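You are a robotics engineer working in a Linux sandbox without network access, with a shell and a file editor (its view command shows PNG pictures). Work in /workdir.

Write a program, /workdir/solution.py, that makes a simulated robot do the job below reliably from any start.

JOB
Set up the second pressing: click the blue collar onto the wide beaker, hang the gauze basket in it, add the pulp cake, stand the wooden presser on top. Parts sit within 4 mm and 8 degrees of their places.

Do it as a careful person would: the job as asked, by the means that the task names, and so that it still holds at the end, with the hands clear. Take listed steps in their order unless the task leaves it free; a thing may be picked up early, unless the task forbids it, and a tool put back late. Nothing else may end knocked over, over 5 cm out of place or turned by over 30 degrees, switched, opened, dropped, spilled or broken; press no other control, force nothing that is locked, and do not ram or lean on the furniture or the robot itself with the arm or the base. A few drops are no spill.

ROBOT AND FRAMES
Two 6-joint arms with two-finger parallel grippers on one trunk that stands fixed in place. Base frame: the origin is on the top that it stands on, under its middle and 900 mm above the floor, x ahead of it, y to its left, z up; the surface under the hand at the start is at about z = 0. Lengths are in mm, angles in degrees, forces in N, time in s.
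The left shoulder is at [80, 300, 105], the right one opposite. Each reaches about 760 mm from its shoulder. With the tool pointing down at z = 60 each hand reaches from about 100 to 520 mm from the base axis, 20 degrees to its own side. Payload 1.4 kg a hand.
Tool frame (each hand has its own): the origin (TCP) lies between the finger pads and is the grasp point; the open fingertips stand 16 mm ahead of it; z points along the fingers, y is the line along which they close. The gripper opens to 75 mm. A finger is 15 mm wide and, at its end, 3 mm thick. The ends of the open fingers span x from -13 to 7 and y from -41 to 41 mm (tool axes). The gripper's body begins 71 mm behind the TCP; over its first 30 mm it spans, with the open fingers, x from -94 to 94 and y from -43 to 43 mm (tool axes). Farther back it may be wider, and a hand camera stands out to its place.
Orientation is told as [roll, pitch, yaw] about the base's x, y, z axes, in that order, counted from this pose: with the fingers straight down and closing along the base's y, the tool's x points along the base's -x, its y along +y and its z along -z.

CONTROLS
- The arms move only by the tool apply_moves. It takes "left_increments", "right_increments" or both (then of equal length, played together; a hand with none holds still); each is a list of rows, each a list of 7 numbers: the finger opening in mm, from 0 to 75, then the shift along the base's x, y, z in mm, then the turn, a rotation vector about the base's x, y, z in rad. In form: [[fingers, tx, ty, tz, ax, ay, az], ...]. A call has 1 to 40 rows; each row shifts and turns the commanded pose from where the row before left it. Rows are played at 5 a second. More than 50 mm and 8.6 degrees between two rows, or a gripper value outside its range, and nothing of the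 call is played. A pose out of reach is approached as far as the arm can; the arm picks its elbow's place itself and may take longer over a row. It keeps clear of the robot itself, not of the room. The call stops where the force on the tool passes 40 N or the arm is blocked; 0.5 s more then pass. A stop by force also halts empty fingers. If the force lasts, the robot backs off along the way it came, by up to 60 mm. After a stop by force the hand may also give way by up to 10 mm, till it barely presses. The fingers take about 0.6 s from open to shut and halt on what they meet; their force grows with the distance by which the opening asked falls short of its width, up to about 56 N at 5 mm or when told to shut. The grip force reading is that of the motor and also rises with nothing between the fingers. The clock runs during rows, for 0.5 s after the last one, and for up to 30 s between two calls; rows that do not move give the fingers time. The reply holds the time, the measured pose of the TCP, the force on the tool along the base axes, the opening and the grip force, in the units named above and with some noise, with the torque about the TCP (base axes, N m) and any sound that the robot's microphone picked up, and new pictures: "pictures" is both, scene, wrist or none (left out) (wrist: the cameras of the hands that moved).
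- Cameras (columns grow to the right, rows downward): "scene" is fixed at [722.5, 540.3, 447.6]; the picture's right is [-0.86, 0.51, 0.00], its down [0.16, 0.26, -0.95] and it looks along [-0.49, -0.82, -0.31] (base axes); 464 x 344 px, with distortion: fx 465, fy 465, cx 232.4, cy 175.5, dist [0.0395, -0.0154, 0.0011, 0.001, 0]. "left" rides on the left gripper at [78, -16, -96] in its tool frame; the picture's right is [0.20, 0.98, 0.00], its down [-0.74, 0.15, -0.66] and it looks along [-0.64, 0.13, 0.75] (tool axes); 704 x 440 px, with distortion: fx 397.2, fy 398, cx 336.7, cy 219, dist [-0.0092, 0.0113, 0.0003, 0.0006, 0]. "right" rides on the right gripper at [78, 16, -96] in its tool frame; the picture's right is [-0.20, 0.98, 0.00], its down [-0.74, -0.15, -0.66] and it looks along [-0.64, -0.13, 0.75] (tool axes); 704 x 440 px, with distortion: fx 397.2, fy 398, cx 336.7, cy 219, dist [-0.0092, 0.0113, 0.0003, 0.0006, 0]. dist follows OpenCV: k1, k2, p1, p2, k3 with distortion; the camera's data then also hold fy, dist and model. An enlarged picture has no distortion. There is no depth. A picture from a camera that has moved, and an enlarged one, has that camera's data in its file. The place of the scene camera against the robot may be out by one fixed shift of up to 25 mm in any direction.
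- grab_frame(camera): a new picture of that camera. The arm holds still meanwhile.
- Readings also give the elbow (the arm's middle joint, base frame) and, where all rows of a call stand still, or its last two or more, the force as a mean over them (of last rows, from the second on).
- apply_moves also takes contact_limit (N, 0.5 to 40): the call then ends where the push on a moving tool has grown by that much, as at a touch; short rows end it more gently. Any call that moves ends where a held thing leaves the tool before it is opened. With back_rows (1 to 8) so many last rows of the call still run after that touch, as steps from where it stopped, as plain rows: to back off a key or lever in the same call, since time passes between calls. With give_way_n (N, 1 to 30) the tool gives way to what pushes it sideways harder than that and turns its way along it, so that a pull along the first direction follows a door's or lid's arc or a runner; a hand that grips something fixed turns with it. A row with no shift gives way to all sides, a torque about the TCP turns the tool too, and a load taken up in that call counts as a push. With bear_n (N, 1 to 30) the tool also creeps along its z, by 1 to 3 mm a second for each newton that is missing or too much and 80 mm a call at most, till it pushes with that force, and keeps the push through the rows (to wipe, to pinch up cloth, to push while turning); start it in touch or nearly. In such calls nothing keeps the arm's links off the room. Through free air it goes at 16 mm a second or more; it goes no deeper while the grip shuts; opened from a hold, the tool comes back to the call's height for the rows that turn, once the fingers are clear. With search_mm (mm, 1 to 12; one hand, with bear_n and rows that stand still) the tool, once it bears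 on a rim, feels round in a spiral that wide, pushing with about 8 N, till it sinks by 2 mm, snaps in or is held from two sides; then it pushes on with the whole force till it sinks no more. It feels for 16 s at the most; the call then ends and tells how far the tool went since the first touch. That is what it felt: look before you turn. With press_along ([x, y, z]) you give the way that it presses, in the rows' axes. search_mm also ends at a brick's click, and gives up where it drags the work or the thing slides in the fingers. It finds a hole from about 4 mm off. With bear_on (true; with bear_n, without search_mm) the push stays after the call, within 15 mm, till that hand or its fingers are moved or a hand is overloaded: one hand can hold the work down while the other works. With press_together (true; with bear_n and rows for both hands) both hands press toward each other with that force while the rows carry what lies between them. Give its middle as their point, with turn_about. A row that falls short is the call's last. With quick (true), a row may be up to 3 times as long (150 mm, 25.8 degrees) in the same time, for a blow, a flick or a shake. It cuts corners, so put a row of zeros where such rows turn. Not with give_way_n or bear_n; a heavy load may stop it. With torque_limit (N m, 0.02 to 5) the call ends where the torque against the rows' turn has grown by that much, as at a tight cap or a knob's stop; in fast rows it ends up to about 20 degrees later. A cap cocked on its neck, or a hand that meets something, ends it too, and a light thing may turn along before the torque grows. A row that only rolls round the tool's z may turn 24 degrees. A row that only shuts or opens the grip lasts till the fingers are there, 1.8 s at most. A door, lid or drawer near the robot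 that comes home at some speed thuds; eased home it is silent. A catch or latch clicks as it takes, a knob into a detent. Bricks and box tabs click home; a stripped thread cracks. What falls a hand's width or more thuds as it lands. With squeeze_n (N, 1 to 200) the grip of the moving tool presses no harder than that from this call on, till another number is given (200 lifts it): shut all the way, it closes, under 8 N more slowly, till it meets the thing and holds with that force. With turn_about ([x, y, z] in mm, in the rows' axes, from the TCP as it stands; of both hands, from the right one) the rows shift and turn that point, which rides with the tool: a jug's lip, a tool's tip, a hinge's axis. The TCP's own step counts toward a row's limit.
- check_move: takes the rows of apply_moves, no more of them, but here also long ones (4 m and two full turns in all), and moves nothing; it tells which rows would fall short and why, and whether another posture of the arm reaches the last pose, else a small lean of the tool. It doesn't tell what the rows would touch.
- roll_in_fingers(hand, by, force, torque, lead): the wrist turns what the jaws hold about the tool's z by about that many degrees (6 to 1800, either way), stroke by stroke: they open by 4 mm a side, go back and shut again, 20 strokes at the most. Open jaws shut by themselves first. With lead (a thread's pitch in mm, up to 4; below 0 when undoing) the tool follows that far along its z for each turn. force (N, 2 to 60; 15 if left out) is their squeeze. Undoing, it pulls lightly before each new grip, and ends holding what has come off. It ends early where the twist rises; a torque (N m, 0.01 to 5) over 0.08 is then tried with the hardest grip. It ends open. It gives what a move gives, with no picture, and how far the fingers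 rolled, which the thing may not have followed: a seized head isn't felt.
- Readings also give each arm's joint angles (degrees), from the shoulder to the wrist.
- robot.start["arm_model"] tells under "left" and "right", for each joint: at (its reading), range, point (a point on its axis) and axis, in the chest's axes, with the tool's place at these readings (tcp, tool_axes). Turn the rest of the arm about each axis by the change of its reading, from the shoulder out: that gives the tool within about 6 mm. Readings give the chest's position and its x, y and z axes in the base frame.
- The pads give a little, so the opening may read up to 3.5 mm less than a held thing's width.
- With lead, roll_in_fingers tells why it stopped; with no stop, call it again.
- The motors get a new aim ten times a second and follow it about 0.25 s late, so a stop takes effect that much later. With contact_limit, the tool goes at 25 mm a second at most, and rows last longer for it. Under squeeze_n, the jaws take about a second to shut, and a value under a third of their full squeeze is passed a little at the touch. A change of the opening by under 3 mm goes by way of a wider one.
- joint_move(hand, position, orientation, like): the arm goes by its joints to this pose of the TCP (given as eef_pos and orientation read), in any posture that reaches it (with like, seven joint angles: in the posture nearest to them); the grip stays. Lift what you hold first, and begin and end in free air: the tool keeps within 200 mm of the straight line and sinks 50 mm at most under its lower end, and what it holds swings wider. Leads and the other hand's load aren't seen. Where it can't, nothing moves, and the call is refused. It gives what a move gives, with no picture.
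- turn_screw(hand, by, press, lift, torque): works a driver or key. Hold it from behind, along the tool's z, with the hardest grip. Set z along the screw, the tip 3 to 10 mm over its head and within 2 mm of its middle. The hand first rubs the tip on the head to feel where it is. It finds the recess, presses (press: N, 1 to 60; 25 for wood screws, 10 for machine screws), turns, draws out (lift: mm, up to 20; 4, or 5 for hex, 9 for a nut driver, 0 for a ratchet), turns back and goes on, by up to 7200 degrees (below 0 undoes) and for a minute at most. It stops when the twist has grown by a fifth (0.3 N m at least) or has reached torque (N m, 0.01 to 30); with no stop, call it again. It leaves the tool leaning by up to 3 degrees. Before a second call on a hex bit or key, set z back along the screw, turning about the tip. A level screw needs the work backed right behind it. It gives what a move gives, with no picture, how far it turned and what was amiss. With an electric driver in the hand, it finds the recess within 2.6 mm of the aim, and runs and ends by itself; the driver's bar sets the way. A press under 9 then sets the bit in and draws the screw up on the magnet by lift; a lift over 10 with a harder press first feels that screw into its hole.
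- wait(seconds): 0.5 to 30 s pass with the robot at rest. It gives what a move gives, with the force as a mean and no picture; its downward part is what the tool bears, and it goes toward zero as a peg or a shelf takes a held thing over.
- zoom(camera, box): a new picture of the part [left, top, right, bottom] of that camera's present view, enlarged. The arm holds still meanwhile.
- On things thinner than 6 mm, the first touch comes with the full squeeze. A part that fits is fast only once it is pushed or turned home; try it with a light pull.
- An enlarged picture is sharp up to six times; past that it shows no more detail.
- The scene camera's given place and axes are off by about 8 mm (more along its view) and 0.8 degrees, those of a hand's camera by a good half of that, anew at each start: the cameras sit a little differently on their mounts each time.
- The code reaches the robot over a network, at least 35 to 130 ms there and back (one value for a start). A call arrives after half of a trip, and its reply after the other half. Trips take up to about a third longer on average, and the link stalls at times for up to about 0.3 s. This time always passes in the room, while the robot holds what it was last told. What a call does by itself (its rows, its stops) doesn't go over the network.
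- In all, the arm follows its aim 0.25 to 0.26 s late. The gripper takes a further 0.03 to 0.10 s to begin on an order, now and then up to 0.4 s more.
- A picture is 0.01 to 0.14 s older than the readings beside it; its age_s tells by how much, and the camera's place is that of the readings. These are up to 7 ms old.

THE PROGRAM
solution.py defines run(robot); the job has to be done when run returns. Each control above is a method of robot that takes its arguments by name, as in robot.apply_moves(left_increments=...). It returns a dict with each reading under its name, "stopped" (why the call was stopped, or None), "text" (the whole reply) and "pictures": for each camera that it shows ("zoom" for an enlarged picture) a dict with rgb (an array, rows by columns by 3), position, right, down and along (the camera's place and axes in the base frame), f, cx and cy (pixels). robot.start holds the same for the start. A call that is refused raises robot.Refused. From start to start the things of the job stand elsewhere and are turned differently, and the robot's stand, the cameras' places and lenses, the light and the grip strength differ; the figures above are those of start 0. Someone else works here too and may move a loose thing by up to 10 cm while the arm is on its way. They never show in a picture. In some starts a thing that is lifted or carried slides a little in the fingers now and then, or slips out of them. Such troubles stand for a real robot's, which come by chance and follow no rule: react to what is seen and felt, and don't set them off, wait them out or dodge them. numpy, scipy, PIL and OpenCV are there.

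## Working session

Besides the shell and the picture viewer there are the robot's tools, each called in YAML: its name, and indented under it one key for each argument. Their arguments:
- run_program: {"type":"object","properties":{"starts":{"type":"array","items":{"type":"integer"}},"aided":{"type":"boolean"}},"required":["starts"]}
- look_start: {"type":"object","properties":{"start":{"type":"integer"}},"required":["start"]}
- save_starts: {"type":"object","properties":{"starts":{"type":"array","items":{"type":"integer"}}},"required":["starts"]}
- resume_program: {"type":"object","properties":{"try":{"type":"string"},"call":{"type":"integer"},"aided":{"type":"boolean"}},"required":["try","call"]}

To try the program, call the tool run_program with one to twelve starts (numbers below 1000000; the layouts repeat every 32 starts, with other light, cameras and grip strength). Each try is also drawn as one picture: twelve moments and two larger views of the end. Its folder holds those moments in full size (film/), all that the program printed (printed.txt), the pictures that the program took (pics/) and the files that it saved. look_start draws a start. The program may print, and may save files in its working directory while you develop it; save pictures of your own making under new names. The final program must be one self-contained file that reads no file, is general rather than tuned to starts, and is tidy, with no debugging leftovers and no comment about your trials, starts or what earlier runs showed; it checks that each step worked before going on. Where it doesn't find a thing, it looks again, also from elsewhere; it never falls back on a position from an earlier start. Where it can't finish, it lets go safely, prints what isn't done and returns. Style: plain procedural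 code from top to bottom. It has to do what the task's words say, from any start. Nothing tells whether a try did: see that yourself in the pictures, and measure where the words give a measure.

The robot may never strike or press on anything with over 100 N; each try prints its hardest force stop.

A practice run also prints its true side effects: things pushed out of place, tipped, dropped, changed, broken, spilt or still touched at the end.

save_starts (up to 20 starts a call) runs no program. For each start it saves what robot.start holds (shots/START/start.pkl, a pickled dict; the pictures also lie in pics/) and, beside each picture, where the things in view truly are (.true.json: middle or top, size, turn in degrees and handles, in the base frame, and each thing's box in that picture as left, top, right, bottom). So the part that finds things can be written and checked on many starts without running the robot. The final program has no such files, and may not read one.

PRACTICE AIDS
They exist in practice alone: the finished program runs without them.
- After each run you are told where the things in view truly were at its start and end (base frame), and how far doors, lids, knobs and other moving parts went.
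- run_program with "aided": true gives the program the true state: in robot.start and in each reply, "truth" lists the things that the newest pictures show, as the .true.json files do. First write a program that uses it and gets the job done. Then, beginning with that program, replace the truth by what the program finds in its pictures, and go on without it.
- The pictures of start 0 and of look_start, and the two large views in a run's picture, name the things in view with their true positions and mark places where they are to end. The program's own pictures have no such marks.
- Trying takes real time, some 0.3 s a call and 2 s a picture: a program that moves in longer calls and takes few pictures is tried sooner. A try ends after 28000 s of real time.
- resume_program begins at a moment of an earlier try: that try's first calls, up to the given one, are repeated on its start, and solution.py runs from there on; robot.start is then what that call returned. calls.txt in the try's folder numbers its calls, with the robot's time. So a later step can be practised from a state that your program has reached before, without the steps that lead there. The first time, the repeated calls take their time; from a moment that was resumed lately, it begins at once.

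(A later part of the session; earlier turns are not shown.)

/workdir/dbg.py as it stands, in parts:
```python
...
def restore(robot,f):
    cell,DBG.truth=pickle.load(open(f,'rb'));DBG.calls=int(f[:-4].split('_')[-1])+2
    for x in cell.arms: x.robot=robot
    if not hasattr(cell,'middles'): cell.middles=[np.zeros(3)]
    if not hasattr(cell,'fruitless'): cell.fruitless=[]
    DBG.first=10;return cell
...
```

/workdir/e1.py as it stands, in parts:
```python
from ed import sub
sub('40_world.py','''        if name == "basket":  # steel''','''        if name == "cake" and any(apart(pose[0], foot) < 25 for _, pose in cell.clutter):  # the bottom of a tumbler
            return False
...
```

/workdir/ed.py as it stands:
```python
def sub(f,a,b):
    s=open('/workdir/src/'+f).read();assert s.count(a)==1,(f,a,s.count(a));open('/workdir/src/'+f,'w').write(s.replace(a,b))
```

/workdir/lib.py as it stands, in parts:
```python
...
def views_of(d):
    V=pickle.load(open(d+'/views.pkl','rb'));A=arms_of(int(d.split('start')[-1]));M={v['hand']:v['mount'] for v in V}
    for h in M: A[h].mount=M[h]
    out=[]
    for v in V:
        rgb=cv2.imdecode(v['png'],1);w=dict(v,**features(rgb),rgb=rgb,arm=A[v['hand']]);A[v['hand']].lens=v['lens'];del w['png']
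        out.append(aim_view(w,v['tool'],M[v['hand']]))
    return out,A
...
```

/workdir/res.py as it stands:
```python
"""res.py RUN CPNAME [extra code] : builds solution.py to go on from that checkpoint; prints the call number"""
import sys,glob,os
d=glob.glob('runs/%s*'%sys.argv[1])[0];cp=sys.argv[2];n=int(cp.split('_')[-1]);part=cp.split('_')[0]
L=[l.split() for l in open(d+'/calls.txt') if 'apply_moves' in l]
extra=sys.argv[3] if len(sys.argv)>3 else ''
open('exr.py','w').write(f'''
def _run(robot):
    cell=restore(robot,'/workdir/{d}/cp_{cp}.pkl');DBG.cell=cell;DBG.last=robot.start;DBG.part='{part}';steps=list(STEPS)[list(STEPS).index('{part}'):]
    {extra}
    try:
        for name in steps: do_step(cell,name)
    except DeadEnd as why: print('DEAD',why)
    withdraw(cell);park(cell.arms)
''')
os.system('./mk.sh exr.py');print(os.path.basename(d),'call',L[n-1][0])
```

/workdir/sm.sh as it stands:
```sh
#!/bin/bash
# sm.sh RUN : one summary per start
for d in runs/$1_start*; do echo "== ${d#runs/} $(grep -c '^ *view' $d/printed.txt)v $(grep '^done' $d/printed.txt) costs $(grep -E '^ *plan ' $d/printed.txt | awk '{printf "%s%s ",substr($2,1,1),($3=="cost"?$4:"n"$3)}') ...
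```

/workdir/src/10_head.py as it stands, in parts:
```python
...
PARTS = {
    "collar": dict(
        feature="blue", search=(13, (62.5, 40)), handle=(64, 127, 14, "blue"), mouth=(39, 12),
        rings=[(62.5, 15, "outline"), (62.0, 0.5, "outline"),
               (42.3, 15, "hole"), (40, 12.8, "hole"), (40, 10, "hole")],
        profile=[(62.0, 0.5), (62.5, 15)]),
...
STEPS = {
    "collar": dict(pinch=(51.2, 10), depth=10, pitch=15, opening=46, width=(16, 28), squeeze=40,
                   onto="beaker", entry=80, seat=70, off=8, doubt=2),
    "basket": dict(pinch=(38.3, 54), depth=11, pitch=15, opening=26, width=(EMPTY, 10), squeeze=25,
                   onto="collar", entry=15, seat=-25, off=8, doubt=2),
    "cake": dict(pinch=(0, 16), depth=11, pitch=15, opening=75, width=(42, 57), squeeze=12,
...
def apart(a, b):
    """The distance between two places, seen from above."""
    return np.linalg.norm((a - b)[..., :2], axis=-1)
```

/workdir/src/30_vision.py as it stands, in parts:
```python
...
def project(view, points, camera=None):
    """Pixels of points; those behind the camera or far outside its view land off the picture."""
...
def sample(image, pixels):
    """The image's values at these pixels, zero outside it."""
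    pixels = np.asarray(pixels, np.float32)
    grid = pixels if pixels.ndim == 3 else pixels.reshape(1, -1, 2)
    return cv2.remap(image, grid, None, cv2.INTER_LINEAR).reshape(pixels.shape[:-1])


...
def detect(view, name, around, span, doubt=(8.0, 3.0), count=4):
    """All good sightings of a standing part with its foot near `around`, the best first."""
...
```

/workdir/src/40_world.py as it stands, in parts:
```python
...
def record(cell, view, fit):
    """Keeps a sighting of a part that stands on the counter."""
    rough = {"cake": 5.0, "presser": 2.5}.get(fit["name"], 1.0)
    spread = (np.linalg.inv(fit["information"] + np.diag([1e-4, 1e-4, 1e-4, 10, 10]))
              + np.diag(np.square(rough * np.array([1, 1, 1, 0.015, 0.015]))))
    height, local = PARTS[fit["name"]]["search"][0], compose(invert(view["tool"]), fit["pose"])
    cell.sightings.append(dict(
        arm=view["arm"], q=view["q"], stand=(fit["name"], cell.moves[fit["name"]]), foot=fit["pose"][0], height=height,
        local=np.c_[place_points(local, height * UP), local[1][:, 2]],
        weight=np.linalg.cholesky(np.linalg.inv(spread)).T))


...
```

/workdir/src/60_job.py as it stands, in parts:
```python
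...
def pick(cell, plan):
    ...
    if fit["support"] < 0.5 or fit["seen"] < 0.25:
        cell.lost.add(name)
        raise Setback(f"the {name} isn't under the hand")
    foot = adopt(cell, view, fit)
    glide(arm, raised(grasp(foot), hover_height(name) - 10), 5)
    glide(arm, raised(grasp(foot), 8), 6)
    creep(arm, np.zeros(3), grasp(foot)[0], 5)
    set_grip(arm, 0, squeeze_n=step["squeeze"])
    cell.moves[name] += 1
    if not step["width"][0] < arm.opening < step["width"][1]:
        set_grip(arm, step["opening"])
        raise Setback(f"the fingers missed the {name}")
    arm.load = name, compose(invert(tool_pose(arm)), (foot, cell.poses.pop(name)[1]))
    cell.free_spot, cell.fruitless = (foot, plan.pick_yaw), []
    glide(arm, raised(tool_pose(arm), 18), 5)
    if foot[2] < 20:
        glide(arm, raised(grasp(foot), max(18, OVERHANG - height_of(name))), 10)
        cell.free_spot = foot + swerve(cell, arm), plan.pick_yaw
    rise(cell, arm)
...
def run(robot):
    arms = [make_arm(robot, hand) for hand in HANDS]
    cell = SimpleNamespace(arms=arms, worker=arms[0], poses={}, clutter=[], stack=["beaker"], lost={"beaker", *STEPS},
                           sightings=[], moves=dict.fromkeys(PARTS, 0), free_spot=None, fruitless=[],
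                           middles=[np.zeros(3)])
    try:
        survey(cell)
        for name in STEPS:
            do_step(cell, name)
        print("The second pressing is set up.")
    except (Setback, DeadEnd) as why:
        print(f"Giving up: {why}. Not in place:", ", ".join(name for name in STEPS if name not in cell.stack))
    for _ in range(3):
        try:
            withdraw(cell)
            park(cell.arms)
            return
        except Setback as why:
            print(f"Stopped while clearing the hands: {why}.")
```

```bash
cd /workdir && python3 - <<'E'
from ed import sub
sub('40_world.py','''    """Keeps a sighting of a part that stands on the counter."""
''','''    """Keeps a sighting of a part that stands on the counter, unless it was handled and may lean on something."""
    if fit["name"] in cell.handled:
        return
''')
sub('60_job.py','''    cell.moves[name] += 1
    if not step["width"]''','''    cell.moves[name] += 1
    cell.handled.add(name)
    if not step["width"]''')
sub('60_job.py','''    cell = SimpleNamespace(arms=arms, worker=arms[0], poses={}, clutter=[], stack=["beaker"], lost={"beaker", *STEPS},
                           sightings=[], moves=dict.fromkeys(PARTS, 0), free_spot=None, fruitless=[],
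                           middles=[np.zeros(3)])
''','''    cell = SimpleNamespace(
        arms=arms, worker=arms[0],
        poses={}, clutter=[],  # where the parts and the tall things around them were last seen
        lost={"beaker", *STEPS}, handled=set(),
        stack=["beaker"], middles=[np.zeros(3)],  # the parts in place, and how their middles lie to each other
        sightings=[], moves=dict.fromkeys(PARTS, 0),  # sightings belong together while the part's count stays the same
        free_spot=None, fruitless=[])  # where a load can be set down again; the plans that led to no grasp
''')
E
sed -i "s/    if not hasattr(cell,'fruitless'): cell.fruitless=\[\]/&\n    if not hasattr(cell,'handled'): cell.handled=set(cell.stack[1:])|{a.load[0] for a in cell.arms if a.load}/" dbg.py; awk 'length>120 {print FILENAME": "FNR": "length}' src/*.py; python3 res.py 045_start263 basket_80
```

```text
045_start263 call 89
```

resume_program:
  try: "045_start263"
  call: 89
  aided: true

```text
start 263: the program ran to its end; ended at 503 s after 208 calls; force stops 0; side effects: none; picture: runs/046_start263/film.png
truly, at the start (base frame, mm): wide steel beaker middle [228.0, 15.0, 40.0], turned -90.0 degrees; gauze basket middle [202.0, -175.0, 30.0], turned -99.0 degrees; pulp cake middle [355.0, -60.0, 15.0], turned -89.0 degrees; wooden presser middle [345.0, 45.0, 39.0], turned -90.0 degrees; blue collar middle [269.0, 219.0, 8.0], turned -12.0 degrees; strainer middle [445.0, 206.0, 76.0], turned -140.0 degrees; coconut pulp middle [510.0, 259.0, 67.0]; steel tumbler middle [344.0, -187.0, 53.0], turned -90.0 degrees; steel pot middle [513.0, 261.0, 50.0], turned -90.0 degrees; mixer cord middle [497.0, -223.0, 18.0]; square bowl middle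 [341.0, 417.0, 32.0], turned -78.0 degrees; kitchen scale tare button middle [545.0, -364.0, 19.0], slid to -0.0 (shut 0.0, open 2.0); peeled garlic clove middle [230.0, -331.0, 8.0]; garlic bowl middle [220.0, -330.0, 12.0], turned -90.0 degrees; peeled garlic clove middle [210.0, -328.0, 8.0]; square plate middle [296.0, 456.0, 8.0], turned -85.0 degrees
truly, at the end (base frame, mm): wide steel beaker middle [228.0, 15.0, 40.0], turned -90.0 degrees; gauze basket middle [227.0, -20.0, 75.0], turned -91.0 degrees; pulp cake middle [227.0, 14.0, 62.0], turned -164.0 degrees; wooden presser middle [229.0, 14.0, 114.0], turned -135.0 degrees; blue collar middle [200.0, -2.0, 78.0], turned -150.0 degrees; peeled garlic clove middle [230.0, -331.0, 8.0]; garlic bowl middle [220.0, -330.0, 12.0], turned -90.0 degrees; peeled garlic clove middle [210.0, -328.0, 8.0]; steel tumbler middle [346.0, -188.0, 53.0], turned -90.0 degrees; chilli paste bowl middle [235.0, 397.0, 18.0], turned -90.0 degrees; mixer plug middle [260.0, -573.0, 210.0], turned -180.0 degrees; square bowl middle [341.0, 417.0, 32.0], turned -78.0 degrees; socket switch middle [182.0, -580.0, 209.0], turned to 8.0 degrees (shut -8.0, open 8.0); strainer middle [445.0, 206.0, 76.0], turned -140.0 degrees; square plate middle [296.0, 456.0, 8.0], turned -85.0 degrees; coconut pulp middle [510.0, 259.0, 67.0]
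truly, parts that move: kitchen scale tare button slides from 0 (shut) to 2 (open) mm: -0 at the start, -0 to -0 on the way, -0 at the end; mixer speed dial turns from 0 (shut) to 105 (open) degrees: -0 at the start, -0 to -0 on the way, -0 at the end; mixer reset button slides from 0 (shut) to 3 (open) mm: -0 at the start, -0 to -0 on the way, -0 at the end; socket switch turns from -8 (shut) to 8 (open) degrees: 8 at the start, 8 to 8 on the way, 8 at the end
```

```bash
cd /workdir && ./sm.sh 046; grep -v "^ *[HWT] \|^$" runs/046_start263/printed.txt | grep "LINE\|LOWER\|SEAT\|fit basket" | cut -c1-140 | uniq | head -50
```

```text
== 046_start263 31v done 1033 cpu 28 MB 183 costs r3.8 l6.3 r14.7 ln1.16 r15.5 
Trying the basket again: the basket isn't under the hand.
END collar [0.1 -0.8 0. ] t0; basket [-0.5 1.2 0. ] t0; cake [-0.6 -1.5 0. ] t0; presser [1.4 -1.5 0. ] t0;
        fit basket seen 0.77 sup 0.7 [ 304.7 -115.1   -5.2] tilt [ 1. -2.] moved [ 3.1  7.8 -5.2] err [-0.8 -0.5  5.8]
        fit basket seen 1.0 sup 0.84 [ 305.6 -112.5    0.8] tilt [-2.8 -5.3] moved [1.4 3.5 0.8] err [ 0.1  2.  11.8]
        fit basket seen 1.0 sup 0.84 [ 304.8 -112.9    1.3] tilt [-2.6 -5.3] moved [13.1  9.1 -7.2] err [-0.7  1.7 12.3]
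        fit basket seen 0.88 sup 0.66 [ 306.5 -112.3    1.6] tilt [-2.6 -5.6] moved [1.4 5.  1.6] err [ 1.1  2.3 12.6]
        fit basket seen 0.88 sup 0.67 [ 306.4 -112.4    1.7] tilt [-2.5 -5.6] moved [ 6.5  7.8 -6.8] err [ 0.9  2.2 12.7]
        fit basket seen 0.98 sup 0.92 [ 307.1 -112.7    1.1] tilt [-2.7 -5.9] moved [2.  4.5 1.1] err [ 1.6  1.9 12.1]
        fit basket seen 0.98 sup 0.93 [ 307.  -112.7    1.2] tilt [-2.7 -5.9] moved [ 8.5  8.5 -6.6] err [ 1.5  1.9 12.2]
      fit basket seen 0.94 sup 0.4 [ 309.  -112.3   -0.1] tilt [-1.  -0.9] moved [ 2.   0.4 -0.1] err [ 3.5  2.3 10.9]
      fit basket seen 0.94 sup 0.43 [ 309.2 -112.1   -0.1] tilt [-1.1 -1. ] moved [ 2.2  0.6 -0.1] err [ 3.7  2.5 10.9]
      fit basket seen 0.95 sup 0.34 [ 309.2 -112.1   -0.1] tilt [-1.4 -0. ] moved [ 2.2  0.6 -0.1] err [ 3.7  2.5 10.9]
        fit basket seen 1.0 sup 0.77 [ 306.9 -113.3    0.7] tilt [-2.8 -5.5] moved [2.9 4.2 0.7] err [ 1.4  1.3 11.7]
        fit basket seen 1.0 sup 0.75 [ 306.6 -113.5    1. ] tilt [-2.6 -5.4] moved [10.1  6.6 -7.5] err [ 1.1  1.1 12. ]
        fit basket seen 0.73 sup 0.77 [ 305.6 -112.9    3.4] tilt [-2.6 -4.8] moved [ 1.8  4.7 -0.4] err [ 0.1  1.7 14.4]
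      fit basket seen 0.78 sup 0.28 [ 304.6 -114.3    2.1] tilt [0.4 0.6] moved [-0.9 -1.3  2.1] err [-0.8  0.3 13.1]
      fit basket seen 0.77 sup 0.36 [ 305.6 -115.2    1.2] tilt [-0.2 -0.8] moved [ 0.1 -2.3  1.2] err [ 0.2 -0.6 12.2]
      fit basket seen 0.74 sup 0.69 [ 305.6 -112.6    2.4] tilt [-2.7 -4.1] moved [0.1 0.3 2.4] err [ 0.1  2.  13.4]
        fit basket seen 0.71 sup 0.51 [227.6  15.9 112. ] tilt [-2.4  0.9] moved [ 1.5 -0.   3.9] err [1.1 1.5 0. ]
        fit basket seen 0.72 sup 0.6 [227.4  14.5 111.8] tilt [-0.9  2.4] moved [ 1.3 -1.4  3.7] err [ 1.   0.1 -0.2]
        fit basket seen 0.72 sup 0.61 [227.4  14.5 111.8] tilt [-0.9  2.5] moved [ 1.3 -1.4  3.7] err [ 1.   0.1 -0.2]
        fit basket seen 0.72 sup 0.52 [225.1  16.4 100.8] tilt [0.4 0.3] moved [ 0.1 -0.   0. ] err [ 1.2  0.9 -0.2]
        fit basket seen 0.72 sup 0.55 [225.2  16.4 100.9] tilt [0.2 0.3] moved [ 0.3 -0.   0.1] err [ 1.4  0.9 -0.1]
        fit basket seen 0.72 sup 0.54 [225.3  16.3 101. ] tilt [0.1 0.4] moved [ 0.4 -0.1  0.2] err [ 1.4  0.9 -0. ]
        fit basket seen 0.71 sup 0.15 [226.8  14.8  95.6] tilt [-2.1  1.8] moved [ 1.9 -1.6  2.8] err [ 2.9 -0.7 -5.4]
        fit basket seen 0.7 sup 0.51 [225.6  17.8 101.1] tilt [-1.5 -1.3] moved [0.7 1.4 8.3] err [1.8 2.3 0.1]
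        fit basket seen 0.72 sup 0.55 [225.2  16.4 100.9] tilt [0.2 0.3] moved [ 0.3 -0.   8.1] err [ 1.4  0.9 -0.1]
        fit basket seen 0.83 sup 0.29 [210.8  22.6  97.7] tilt [15.5 -7.1] moved [-2.4 -0.5 -0.6] err [-13.    7.1  -3.3]
        fit basket seen 0.81 sup 0.34 [214.5  22.3  94.5] tilt [13.3 -7.5] moved [ 1.3 -0.8 -3.9] err [-9.3  6.8 -6.5]
        fit basket seen 0.83 sup 0.37 [213.5  22.3  93.1] tilt [14.5 -7.8] moved [ 0.2 -0.8 -5.2] err [-10.4   6.9  -7.9]
        fit basket seen 0.69 sup 0.35 [233.5  11.3 101. ] tilt [-10.4   7.7] moved [-3.1  1.6  2.3] err [ 9.6 -4.2 -0. ]
        fit basket seen 0.68 sup 0.32 [231.1  15.6 101. ] tilt [-8.5  1.5] moved [-5.5  5.9  2.3] err [ 7.2  0.1 -0. ]
        fit basket seen 0.72 sup 0.52 [225.3  16.4 101. ] tilt [0.1 0.3] moved [-11.3   6.7   2.3] err [ 1.5  0.9 -0. ]
    LINE basket True err [ 1.2 -0.8  0.9] pre [ 2.6 -1.  -0.1]
    LOWER basket True rel [-0.5  1.2  0. ] est [ 1.2 -1.3  1.2]
        fit basket seen 0.91 sup 0.84 [228.1  15.1  43.7] tilt [-1.1 -0.3] moved [ 0.2  0.6 -1.3] err [ 0.5 -0.4 -1.3]
        fit basket seen 0.91 sup 0.84 [228.1  15.1  43.7] tilt [-1.1 -0.3] moved [ 1.2 -1.  -1.3] err [ 0.5 -0.4 -1.3]
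    SEAT basket [ 0.5  0.8 -1.9 -1.1 -0.3] true [-0.5  1.2  0. ] 0
        fit basket seen 1.0 sup 0.95 [227.3  15.1  41.9] tilt [0.7 0.1] moved [-0.8 -0.1 -0.2] err [-0.3 -0.4 -3.1]
        fit basket seen 1.0 sup 0.95 [227.3  15.1  41.9] tilt [0.7 0.1] moved [ 1.1  2.  -3.1] err [-0.3 -0.4 -3.1]
        fit basket seen 1.0 sup 0.62 [227.5  14.6  41.9] tilt [0.9 1.7] moved [-0.  -2.4 -3.1] err [-0.2 -0.9 -3.1]
        fit basket seen 0.62 sup 0.89 [228.8  15.   42.7] tilt [ 0.2 -0. ] moved [ 1.5 -0.  -2.3] err [ 1.2 -0.5 -2.3]
        fit basket seen 0.65 sup 0.87 [228.8  15.5  42.9] tilt [ 0.3 -0. ] moved [ 1.5  0.5 -2.1] err [ 1.2  0.  -2.1]
    LINE cake True err [ 1.9 -0.1  0.4] pre [ 3.1 -0.1 -1.7]
    LOWER cake True rel [-2.6 -0.5 32. ] est [-1.3 -1.3 32.6]
        fit basket seen 0.96 sup 0.95 [226.1  14.7  42.7] tilt [0.3 0. ] moved [-1.2 -0.4 -2.3] err [-1.5 -0.8 -2.3]
    SEAT cake [-2.2 -1.   0.  -0.   0. ] true [-2.6 -1.5  0. ] 0
        fit basket seen 1.0 sup 0.81 [227.7  14.6  43.2] tilt [0.2 0.1] moved [ 1.6 -0.1 -1.8] err [ 0.1 -0.9 -1.8]
    SEAT cake [-3.  -0.6  0.   0.   0. ] true [-2.6 -1.5  0. ] 0
        fit basket seen 1.0 sup 0.81 [228.   15.9  43.7] tilt [0.2 0.1] moved [ 0.3  1.2 -1.3] err [ 0.4  0.4 -1.3]
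    SEAT cake [-3.3 -0.2 -0.8  0.  -0. ] true [-2.6 -1.5  0. ] 0
      fit basket seen 0.8 sup 0.7 [226.8  16.5  43.5] tilt [-0.   0.1] moved [-1.1  0.6 -1.5] err [-0.8  1.  -1.5]
```

```bash
cd /workdir && cat > t_lean.py <<'E'
exec(open('lib.py').read())
for d in ['runs/040_start237','runs/040_start235']:
    V,A=views_of(d)
    for v in V:
        t=v['truth'].get('gauze basket')
        if not t or not 8<t['tilt']<70: continue
        c=np.array(t['centre']);o=[]
        if sample(v['free'],project(v,c[None]))[0]<.5: continue
        for doubt in [(4,2),(6,6),(10,12)]:
            F=[f for f in detect(v,'basket',np.r_[c[:2],0],130,doubt) if apart(f['pose'][0],c)<70]
            o.append('%s sc %.2f h%d tilt %s'%(F[0]['pose'][0],F[0]['score'],F[0]['handle'],np.degrees(F[0]['pose'][1][:2,2])) if F else '-')
        print(d[-3:],v['id'],t['centre'],t['tilt'],' | '.join(o))
E
python3 t_lean.py | head -30
```

```text
237 25 [126.0, -130.0, 48.0] 17 - | - | -
237 26 [126.0, -130.0, 48.0] 17 - | - | -
237 27 [126.0, -130.0, 48.0] 17 - | - | -
237 28 [126.0, -130.0, 48.0] 17 - | - | -
237 34 [126.0, -130.0, 48.0] 17 - | - | -
237 35 [126.0, -130.0, 48.0] 17 - | - | [ 188.3 -148.3   37.9] sc 0.52 h0 tilt [-5.7  1.4]
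237 37 [126.0, -130.0, 48.0] 17 - | [ 151.2 -137.7    8. ] sc 0.54 h0 tilt [11.6 -5.7] | [ 150.6 -137.4    8.4] sc 0.55 h0 tilt [12.6 -6.2]
237 43 [126.0, -130.0, 48.0] 17 [120.3 -89.   -1.7] sc 0.51 h0 tilt [-1.1 -2.6] | [120.3 -88.4  -1.3] sc 0.53 h0 tilt [-1.2 -2.9] | [120.4 -89.   -1.9] sc 0.51 h0 tilt [-1.3 -2.8]
237 47 [126.0, -130.0, 48.0] 17 - | - | -
237 52 [126.0, -130.0, 48.0] 17 - | - | [ 162.3 -144.   -10.4] sc 0.74 h1 tilt [ 7.1 -1.3]
235 34 [232.0, -218.0, 38.0] 59 - | - | -
235 35 [232.0, -218.0, 38.0] 59 [ 201.8 -247.3   -0.7] sc 0.47 h0 tilt [-1.3  1.5] | - | -
235 36 [232.0, -218.0, 38.0] 59 - | - | -
235 43 [232.0, -218.0, 38.0] 59 - | [ 238.7 -185.9    7.7] sc 0.74 h1 tilt [-7.9  8. ] | [ 239.1 -186.3    8.8] sc 0.75 h1 tilt [-8.3  8.5]
235 44 [232.0, -218.0, 38.0] 59 [ 225.3 -248.2  -17.9] sc 0.50 h0 tilt [ 0.4 -0.6] | - | -
235 50 [232.0, -218.0, 38.0] 59 [ 214.7 -216.6   -7.9] sc 0.54 h0 tilt [ 2.6 -0.6] | [ 213.8 -214.8   -7. ] sc 0.57 h0 tilt [ 3.  -0.8] | [ 214.2 -216.5   -8. ] sc 0.55 h0 tilt [ 3.  -0.6]
235 55 [232.0, -218.0, 38.0] 59 - | - | -
235 56 [232.0, -218.0, 38.0] 59 - | - | -
235 58 [232.0, -218.0, 38.0] 59 [ 223.2 -262.4  -16.3] sc 0.50 h0 tilt [0.6 0.3] | - | -
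```

```bash
cd /workdir && ls && wc -l src/*.py && grep -n "1.5, 1" src/*.py
```

```text
a1.py
a2.py
arms.pkl
bump.py
cover.py
dbg.py
dets.pkl
dev.py
ds.py
e1.py
ed.py
em.py
em2.py
em3.py
em4.py
ex1.py
ex10.py
ex11.py
ex12.py
ex2.py
ex3.py
ex4.py
ex5.py
ex6.py
ex7.py
ex8.py
ex9.py
exd.py
exd.txt
exr.py
final_v1.py
fing.py
fing2.py
geo.py
k1.pkl
k1.py
k10.pkl
k10.py
k11.py
k12.py
k13.pkl
k13.py
k14.py
k15.py
k2.py
k3.py
k4.py
k5.py
k6.py
k7.py
k8.pkl
k8.py
k9.py
kin.py
lg.sh
lib.py
mem.py
mk.sh
mont.py
mounts.pkl
mv.py
pics
pl.py
pl2.py
pot.txt
pw.py
res.py
runs
s1.pkl
s1.py
s2.py
s3.py
seat.pkl
seat_R.pkl
seat_views.pkl
seatp_R.pkl
seatp_views.pkl
shots
sm.sh
solution.py
src
src_old1
src_old2
src_old3
src_old4
src_old5
src_old6
start0
t1.py
t10.py
t11.py
t12.py
t13.py
t2.py
t3.py
t4.py
t5.py
t6.py
t7.npy
t7.py
t8.py
t9.py
t_fr.py
t_lean.py
t_line.py
t_mc.py
t_nud.py
t_pot.py
t_seat.py
t_seat2.py
t_seatp.py
t_seatp2.py
tab.py
tv.py
v
  192 src/10_head.py
  185 src/20_arms.py
  335 src/30_vision.py
  183 src/40_world.py
  211 src/50_plan.py
  463 src/60_job.py
 1569 total
src/30_vision.py:313:    handle = (share("red", [along_handle(range(62, 115, 10), 49, 55)])
src/60_job.py:149:    fit = refit(view, name, cell.poses[name], (1.5, 1) if foot[2] < 20 else (4, 5))
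```

```bash
cd /workdir && cat src/60_job.py
```

```text
# ---------------------------------------------------------------- moving about and looking

def above_all(cell, arm, pose):
    """The pose raised so that the hand and its load are above everything."""
    return raised(pose, max(0, safe_height(cell) - place_points(pose, carried_points(arm))[:, 2].min()))


def high_posture(cell, arm, pose):
    """A posture straight over the pose and above everything; the tool leans if it has to."""
    q, axes = solve(arm, pose)[0], pose[1]
    for _ in range(2):
        q = solve(arm, (above_all(cell, arm, (pose[0], axes))[0], pose[1]), q, lever=40)[0]
        axes = tool_pose(arm, q)[1]
    return q


def rise(cell, arm):
    high = above_all(cell, arm, tool_pose(arm))
    if high[0][2] - tool_pose(arm)[0][2] > 5:
        glide(arm, high, 12, lever=40)


def park(arms, opening=None):
    """Takes the arms out of the way, and sets their fingers if an opening is given."""
    for arm in arms:
        arm.grip = arm.grip if opening is None else opening
        if np.abs(arm.q - PARKED).max() > 4:
            travel(arm, PARKED)
        if abs(arm.opening - arm.grip) > 2:
            set_grip(arm, arm.grip)


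def refit(view, name, pose, doubt):
    """The best fit of a part near the given pose, searching ever more widely for its edges."""
    fits = []
    for reach in (8, 16, 30):
        fits.append(fit_part(view, name, pose, doubt, reach))
        if fits[-1]["support"] > 0.75:
            break
    return max(fits, key=lambda fit: fit["support"] * min(1, fit["seen"] / max(0.7 * fits[0]["seen"], 0.01)))


def look(arm):
    """A new picture, from which the load's place in the fingers is measured anew."""
    view = take_view(arm)
    if not arm.load:
        return view
    name, pose = arm.load[0], compose(view["tool"], arm.load[1])
    fit = refit(view, name, pose, (4, 4))
    for slide, lean in ((8, 0), (4, 15), (4, -15)):
        if fit["support"] < 0.6:
            turn = rotation(np.radians(lean) * view["tool"][1][:, 1])
            pinch = place_points(view["tool"], STEPS[name]["depth"] * UP)
            guess = pinch + turn @ (pose[0] - pinch) - slide * UP, turn @ pose[1]
            fit = max(fit, refit(view, name, guess, (6, 10)), key=lambda fit: fit["support"])
    if fit["support"] < 0.45 or arm.opening < STEPS[name]["width"][0]:
        raise Setback(f"the {name} has shifted in the fingers")
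    arm.load = name, compose(invert(view["tool"]), fit["pose"])
    return hide(view, name, fit["pose"])


def look_at(cell, arm, name, near, earlier, steep=False):
    """Takes a picture of a part's place from a viewpoint that isn't among the earlier ones, and adds it to them."""
    earlier.append(viewpoint(cell, arm, name, near, earlier, steep))
    travel(arm, earlier[-1])
    return look(arm)


def adopt(cell, view, fit):
    """Notes a new sighting of a known part; returns where its foot is in the eyes of this arm."""
    name, earlier = fit["name"], cell.poses[fit["name"]]
    local = compose(invert(view["tool"]), fit["pose"])
    if earlier[0][2] < 20:
        cell.moves[name] += apart(fit["pose"][0], earlier[0]) > 12
        record(cell, view, fit)
        calibrate(cell)
    pose = level(compose(tool_pose(view["arm"], view["q"]), local))
    set_pose(cell, name, (np.r_[pose[0][:2], earlier[0][2]], pose[1] if fit.get("handle") else earlier[1]))
    return pose[0]


def sight(cell, arm, name, near):
    """Looks for a part around its known place, until two sightings agree; returns whether it was seen."""
    viewpoints = []
    cell.lost.add(name)
    while len(viewpoints) < 4:
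        expected = cell.poses[name][0]
        view = look_at(cell, arm, name, near, viewpoints)
        fits = [fit for fit in detect(past_stack(cell, view, name), name, expected, 130, (4, 2))
                if convincing(cell, fit, expected[2], 14)
                or fit["score"] > 0.6 and np.linalg.norm(fit["pose"][0] - expected) < 20]
        agreed = fits and apart(adopt(cell, view, fits[0]), expected) < 15
        if agreed and (fits[0]["handle"] or "handle" not in PARTS[name] or name in cell.stack):
            break
    return name not in cell.lost


def over(cell, arm, name):
    """A posture from which the hand looks down on a part."""
    foot = cell.poses[name][0]
    axes = about_z(heading(foot - arm.points[0])) @ rotation([0, -0.3, 0]) @ TOOL_DOWN
    return high_posture(cell, arm, (foot, axes))


def find(cell, name):
    """Looks for a lost part: around its last place, then all over the counter."""
    cell.sightings = [sighting for sighting in cell.sightings if sighting["stand"][0] != name]  # they may be false
    calibrate(cell)
    if name in cell.poses:
        park(cell.arms)
        cell.worker = min(cell.arms, key=lambda arm: abs(apart(arm.points[0], cell.poses[name][0]) - 250))
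        sight(cell, cell.worker, name, over(cell, cell.worker, name))
    for postures in (SURVEY, WIDER_SURVEY):
        if name in cell.lost:
            park(cell.arms)
            views = [view for arm in cell.arms for view in views_from(arm, postures)]
            search(cell, name, views)
            if name == "basket" and name in cell.lost and stand_up(cell, views):
                raise Setback("it had fallen over")
    if name in cell.lost:
        raise DeadEnd(f"the {name} is nowhere to be seen")


# ---------------------------------------------------------------- handling a part

def pick(cell, plan):
    arm, name, step = plan.arm, plan.name, STEPS[plan.name]
    arm.heard = ""
    cell.fruitless.append(plan)  # until the fingers have got hold of the part

    def grasp(foot):
        return grasp_pose(name, foot, plan.pick_yaw, plan.pitch, plan.side)

    if plan.start[0][2] < 20:
        far_end = grasp_pose(name, plan.base + step["entry"] * UP, plan.put_yaw, plan.pitch, plan.side)
        for wanted, place, pose in ((step["onto"], plan.base, far_end), (name, plan.start[0], grasp(plan.start[0]))):
            if not sight(cell, arm, wanted, high_posture(cell, arm, pose)) or apart(cell.poses[wanted][0], place) > 15:
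                raise Setback(f"the {wanted} isn't where it was")
        if angle_between(cell.poses[name][1][:, 0], plan.start[1][:, 0]) > 20:
            raise Setback(f"the {name}'s handle points another way")
    foot = cell.poses[name][0]
    travel(arm, high_posture(cell, arm, grasp(foot)))
    glide(arm, raised(grasp(foot), hover_height(name)), 14)
    view = take_view(arm)
    if foot[2] < 20:
        view = past_stack(cell, view, name)
    elif step["onto"] == "basket":
        view = hide(view, "basket", cell.poses["basket"], see_inside=True)
    fit = refit(view, name, cell.poses[name], (1.5, 1) if foot[2] < 20 else (4, 5))
    if fit["support"] < 0.5 or fit["seen"] < 0.25:
        cell.lost.add(name)
        raise Setback(f"the {name} isn't under the hand")
    foot = adopt(cell, view, fit)
    glide(arm, raised(grasp(foot), hover_height(name) - 10), 5)
    glide(arm, raised(grasp(foot), 8), 6)
    creep(arm, np.zeros(3), grasp(foot)[0], 5)
    set_grip(arm, 0, squeeze_n=step["squeeze"])
    cell.moves[name] += 1
    cell.handled.add(name)
    if not step["width"][0] < arm.opening < step["width"][1]:
        set_grip(arm, step["opening"])
        raise Setback(f"the fingers missed the {name}")
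    arm.load = name, compose(invert(tool_pose(arm)), (foot, cell.poses.pop(name)[1]))
    cell.free_spot, cell.fruitless = (foot, plan.pick_yaw), []
    glide(arm, raised(tool_pose(arm), 18), 5)
    if foot[2] < 20:
        glide(arm, raised(grasp(foot), max(18, OVERHANG - height_of(name))), 10)
        cell.free_spot = foot + swerve(cell, arm), plan.pick_yaw
    rise(cell, arm)


def swerve(cell, arm):
    """Takes the load out from under whatever overhangs it; returns the shift."""
    position, axes = tool_pose(arm)
    shifts = np.vstack([np.zeros(3), *(circle(radius, 0, 12) for radius in (12, 24, 36, 50))])
    gaps = clearance(spread_points((position + shifts, axes), carried_points(arm)), obstacles(cell, arm, cell.poses))
    misses = solve(arm, (position + shifts, np.tile(axes, (len(shifts), 1, 1))), np.tile(arm.q, (len(shifts), 1)))[1]
    best = shifts[np.argmin(crowding(gaps, 15) + np.linalg.norm(shifts, axis=1) / 5 + misses)]
    if best.any():
        glide(arm, (position + best, axes), 6)
    return best


def holding(arm, foot, yaw):
    """The tool's pose at this heading in which its load is level, with its foot at the given place."""
    upright = swing(arm.load[1][1][:, 2], UP)
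    axes = about_z(yaw + 90 - heading(upright[:, 1])) @ upright
    return foot - axes @ arm.load[1][0], axes


def seat_of(cell, name, base=None):
    """Where a part's foot belongs, given the foot of the part that it goes onto (or its known place).

    The parts under it have some play, so it goes in between their middles.
    """
    base = cell.poses[STEPS[name]["onto"]][0] if base is None else base
    return base + STEPS[name]["seat"] * UP + np.mean(cell.middles, 0)


def line_up(cell, plan):
    """Holds the load level over its target, seeing both in one picture; returns whether the target showed."""
    arm, step = plan.arm, STEPS[plan.name]
    onto, shown = step["onto"], False
    plan.base = cell.poses[onto][0] + np.mean(cell.middles, 0)
    for gap in (25, 16):
        glide(arm, holding(arm, plan.base + (step["entry"] + gap) * UP, plan.put_yaw), 8)
        fit = refit(look(arm), onto, cell.poses[onto], LEVEL)
        if fit["support"] > 0.55 and apart(fit["pose"][0], cell.poses[onto][0]) < 10:
            plan.base, shown = fit["pose"][0] + np.mean(cell.middles, 0), True
    return shown


def cake_release_height(arm):
    """How low the cake can go in the basket before the fingers, opened a little, would meet the rim."""
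    points = (finger_points(arm.opening + 5, 2) - arm.load[1][0]) @ tool_pose(arm)[1].T
    return height_of("basket") - points[apart(points, 0) > 34.5, 2].min()


def lower(plan):
    """Lowers the lined-up load to where it is let go; returns whether it got there."""
    arm, step, foot = plan.arm, STEPS[plan.name], plan.arm.load[1][0]
    glide(arm, holding(arm, plan.base + (step["entry"] + 11) * UP, plan.put_yaw), 4)
    home_in(arm, foot, plan.base + (step["entry"] + 5) * UP)
    if plan.name == "cake":
        way = home_in(arm, foot, plan.base + cake_release_height(arm) * UP)
    else:
        way = creep(arm, foot, plan.base + (step["seat"] - 1) * UP, 4 if plan.name == "collar" else 7)
    for _ in range(3):
        if plan.name == "collar" and not clicked(arm):
            glide(arm, raised(tool_pose(arm), -5), 3)
    relax(arm)
    return clicked(arm) if plan.name == "collar" else way[2] > -8


def clicked(arm):
    return "snap" in arm.heard or "click" in arm.heard


def unload(cell, arm):
    """Notes that the load is out of the hand and somewhere under it; returns whether that is on the stack."""
    name, pose = arm.load[0], compose(tool_pose(arm), arm.load[1])
    seat = seat_of(cell, name)
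    on_stack = apart(pose[0], seat) < 70
    cell.poses[name], arm.load = level(pose, seat[2] if on_stack else 0), None
    if not on_stack:
        cell.lost.add(name)
    return on_stack


def let_go(cell, arm):
    name = arm.load[0]
    set_grip(arm, arm.opening + 5 if name == "cake" else STEPS[name]["opening"])
    if unload(cell, arm) and name == "cake":
        set_grip(arm, 40)  # away from the basket's wall
    glide(arm, raised(tool_pose(arm), 35), 7)
    rise(cell, arm)


def put(cell, plan):
    arm, name, step = plan.arm, plan.name, STEPS[plan.name]
    onto, confirmed = step["onto"], False
    for _ in range(5):
        rise(cell, arm)
        approach = holding(arm, cell.poses[onto][0] + (step["entry"] + 25) * UP, plan.put_yaw)
        travel(arm, high_posture(cell, arm, approach))
        if line_up(cell, plan) or confirmed:
            cell.moves[onto] += 1
            if lower(plan):
                let_go(cell, arm)
                return
            glide(arm, raised(tool_pose(arm), 25), 5)
        rise(cell, arm)
        confirmed = sight(cell, arm, onto, arm.q)
        if not confirmed:
            raise Setback(f"the {onto} isn't where it was")
        if apart(cell.poses[onto][0], plan.base) > 15:
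            plan = plan_transfer(cell, name, held=plan)
    raise Setback(f"the {name} won't go home")


def withdraw(cell):
    """Sets down what the working hand still holds, and lifts it above everything."""
    arm = cell.worker
    if arm.load:
        play(arm, np.zeros((15, 6)))  # time for empty fingers to shut
        if arm.opening < EMPTY or arm.squeeze < 3:
            unload(cell, arm)
        elif arm.load[0] == "collar" and clicked(arm):
            let_go(cell, arm)
        else:
            foot, yaw = cell.free_spot
            rise(cell, arm)
            travel(arm, high_posture(cell, arm, holding(arm, foot, yaw)))
            glide(arm, holding(arm, foot + 25 * UP, yaw))
            creep(arm, arm.load[1][0], foot, 6)
            relax(arm)
            let_go(cell, arm)
    rise(cell, arm)


def seat_errors(cell, arm, name, viewpoints):
    """One look at a part on the stack: its way from its place and its tilt, or None if it doesn't show there."""
    onto = STEPS[name]["onto"]
    view = look_at(cell, arm, "collar" if name == "collar" else "basket", arm.q, viewpoints, steep=name != "collar")
    base = cell.poses[onto]
    if onto == "basket":
        fit = refit(view, onto, base, LEVEL)
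        if fit["support"] < 0.5:
            cell.lost.add(onto)
            raise Setback("the basket isn't where it was")
        adopt(cell, view, fit)
        view, base = hide(view, onto, fit["pose"], see_inside=True), fit["pose"]
    seat = seat_of(cell, name, base[0])
    span, doubt = 25 if onto == "basket" else 120, (0.3, 0.3) if name == "cake" else (6, 6)
    fits = [fit for fit in detect(view, name, seat, span, doubt)
            if abs(fit["pose"][0][2] - seat[2]) < 20 and fit["score"] > 0.8 * (name == "basket")]
    if fits:
        position, axes = fits[0]["pose"]
        if name == "basket":
            collar = refit(hide(view, name, fits[0]["pose"]), onto, base, LEVEL)
            seat = seat_of(cell, name, collar["pose"][0]) if collar["support"] > 0.6 else seat
        cell.poses[name] = position, level(fits[0]["pose"] if fits[0]["handle"] else cell.poses[name])[1]
        return np.r_[position - seat, np.degrees(axes[:2, 2])]


def in_place(cell, name, leeway):
    """Whether a part that was let go over the stack sits in its place. If it isn't there at all, it is lost."""
    arm, step, viewpoints, errors = cell.worker, STEPS[name], [], []
    arm.grip = 0
    for _ in range(3):
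        error = seat_errors(cell, arm, name, viewpoints)
        if error is None:
            continue
        errors.append(error)
        error = np.median(errors, 0)
        cell.poses[name] = seat_of(cell, name) + error[:3], cell.poses[name][1]
        margin = step["doubt"] * (len(errors) == 1)
        if (np.hypot(*error[:2]) < step["off"] + leeway - margin and abs(error[2]) < 7
                and np.hypot(*error[3:]) < 4.5 + leeway and (name != "collar" or clicked(arm))):
            return True
    if not errors:
        cell.poses[name] = level(cell.poses[name], 0)
        cell.lost.add(name)
    return False


def add_to_stack(cell, name):
    onto, seat = STEPS[name]["onto"], seat_of(cell, name)
    offset = (cell.poses[name][0] - cell.poses[onto][0]) * [1, 1, 0]
    if name != "collar":
        cell.middles.append(-offset if name == "basket" else offset)  # all are counted from the basket's
    cell.stack.append(name)
    set_pose(cell, name, level(cell.poses[onto if onto == "basket" else name], seat[2]))


def stand_up(cell, views):
    """If these pictures show the basket on its side, pushes it back onto its foot by the top of its rim."""
    score, pose = max(map(spot_tipped, views), key=lambda match: match[0])
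    if score < 0.25:
        return False
    cell.poses["basket"], toward = pose, heading(pose[1][:, 2])

    def tips(ahead, height):
        return pose[0] * [1, 1, 0] + ahead * direction(toward) + height * UP

    park(cell.arms, 36)
    plan = plan_touch(cell, "basket", tips(*RIGHTING_PATH[1]), toward + np.array([0, 180]))
    arm = cell.worker = plan.arm
    view = look_at(cell, arm, "basket", over(cell, arm, "basket"), [], steep=True)
    fits = [refit(view, "basket", guess, (2, 3)) for guess in (pose, spot_tipped(view)[1])]
    fit = max(fits, key=lambda fit: fit["support"])
    if fit["support"] < 0.55 or apart(fit["pose"][0], pose[0]) > 30 or plan.cost > 100:
        return False
    pose, toward = fit["pose"], heading(fit["pose"][1][:, 2])
    path = [(tips(*spot) - plan.axes @ FINGERTIP, plan.axes) for spot in RIGHTING_PATH]
    travel(arm, high_posture(cell, arm, path[0]))
    for waypoint in path:
        glide(arm, waypoint, 4)
    cell.poses["basket"] = level((tips(-28, 0), pose[1]))
    return True


def nudge(cell):
    """Drags the cake to the middle of the basket, with the tips of the shut fingers on its top."""
    park(cell.arms, 0)
    top = cell.poses["cake"][0] * [1, 1, 0] + (cell.poses["basket"][0][2] + CAKE_TOP) * UP
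    way_home = (seat_of(cell, "cake") - top) * [1, 1, 0]
    plan = plan_touch(cell, "cake", top, YAWS)
    arm = cell.worker = plan.arm
    above = top + 43 * UP - plan.axes @ FINGERTIP, plan.axes
    travel(arm, high_posture(cell, arm, above))
    glide(arm, above)
    fit = refit(take_view(arm), "basket", cell.poses["basket"], LEVEL)
    if fit["support"] < 0.5:
        raise Setback("the basket isn't under the hand")
    top = top + fit["pose"][0] - cell.poses["basket"][0]
    home_in(arm, FINGERTIP, top + 8 * UP)
    creep(arm, FINGERTIP, top - 12 * UP, 3, push_limit=2)
    # The cake trails the fingers a little, and their lean shoves it ahead.
    goal = tool_pose(arm)[0] + way_home + 1.2 * unit(way_home) - 4 * plan.axes[:, 2]
    for _ in range(8):
        position, axes = tool_pose(arm)
        way = (goal - position) * [1, 1, 0]
        if np.linalg.norm(way) < 1.2:
            break
        glide(arm, (position + unit(way) * min(np.linalg.norm(way), 4), axes), 4)
    relax(arm)
    glide(arm, raised(tool_pose(arm), 40), 7)


# ---------------------------------------------------------------- the job

def do_step(cell, name):
    """Puts one part in its place, starting over after each setback."""
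    onto, leeway = STEPS[name]["onto"], 0.0
    for _ in range(ATTEMPTS):
        try:
            withdraw(cell)
            if onto in cell.lost:
                find(cell, onto)
            if name in cell.poses and cell.poses[name][0][2] > 20:
                if in_place(cell, name, leeway):
                    add_to_stack(cell, name)
                    return
                leeway = min(leeway + 0.2, 1.2)
                if name == "cake" and name not in cell.lost:
                    nudge(cell)
                    continue
            if name in cell.lost:
                find(cell, name)
            park(cell.arms, STEPS[name]["opening"])
            plan = plan_transfer(cell, name)
            cell.worker = plan.arm
            pick(cell, plan)
            put(cell, plan)
        except Setback as why:
            print(f"Trying the {name} again: {why}.")
    raise DeadEnd(f"the {name} didn't get to its place in {ATTEMPTS} tries")


def run(robot):
    arms = [make_arm(robot, hand) for hand in HANDS]
    cell = SimpleNamespace(
        arms=arms, worker=arms[0],
        poses={}, clutter=[],  # where the parts and the tall things around them were last seen
        lost={"beaker", *STEPS}, handled=set(),
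        stack=["beaker"], middles=[np.zeros(3)],  # the parts in place, and how their middles lie to each other
        sightings=[], moves=dict.fromkeys(PARTS, 0),  # sightings belong together while the part's count stays the same
        free_spot=None, fruitless=[])  # where a load can be set down again; the plans that led to no grasp
    try:
        survey(cell)
        for name in STEPS:
            do_step(cell, name)
        print("The second pressing is set up.")
    except (Setback, DeadEnd) as why:
        print(f"Giving up: {why}. Not in place:", ", ".join(name for name in STEPS if name not in cell.stack))
    for _ in range(3):
        try:
            withdraw(cell)
            park(cell.arms)
            return
        except Setback as why:
            print(f"Stopped while clearing the hands: {why}.")
```

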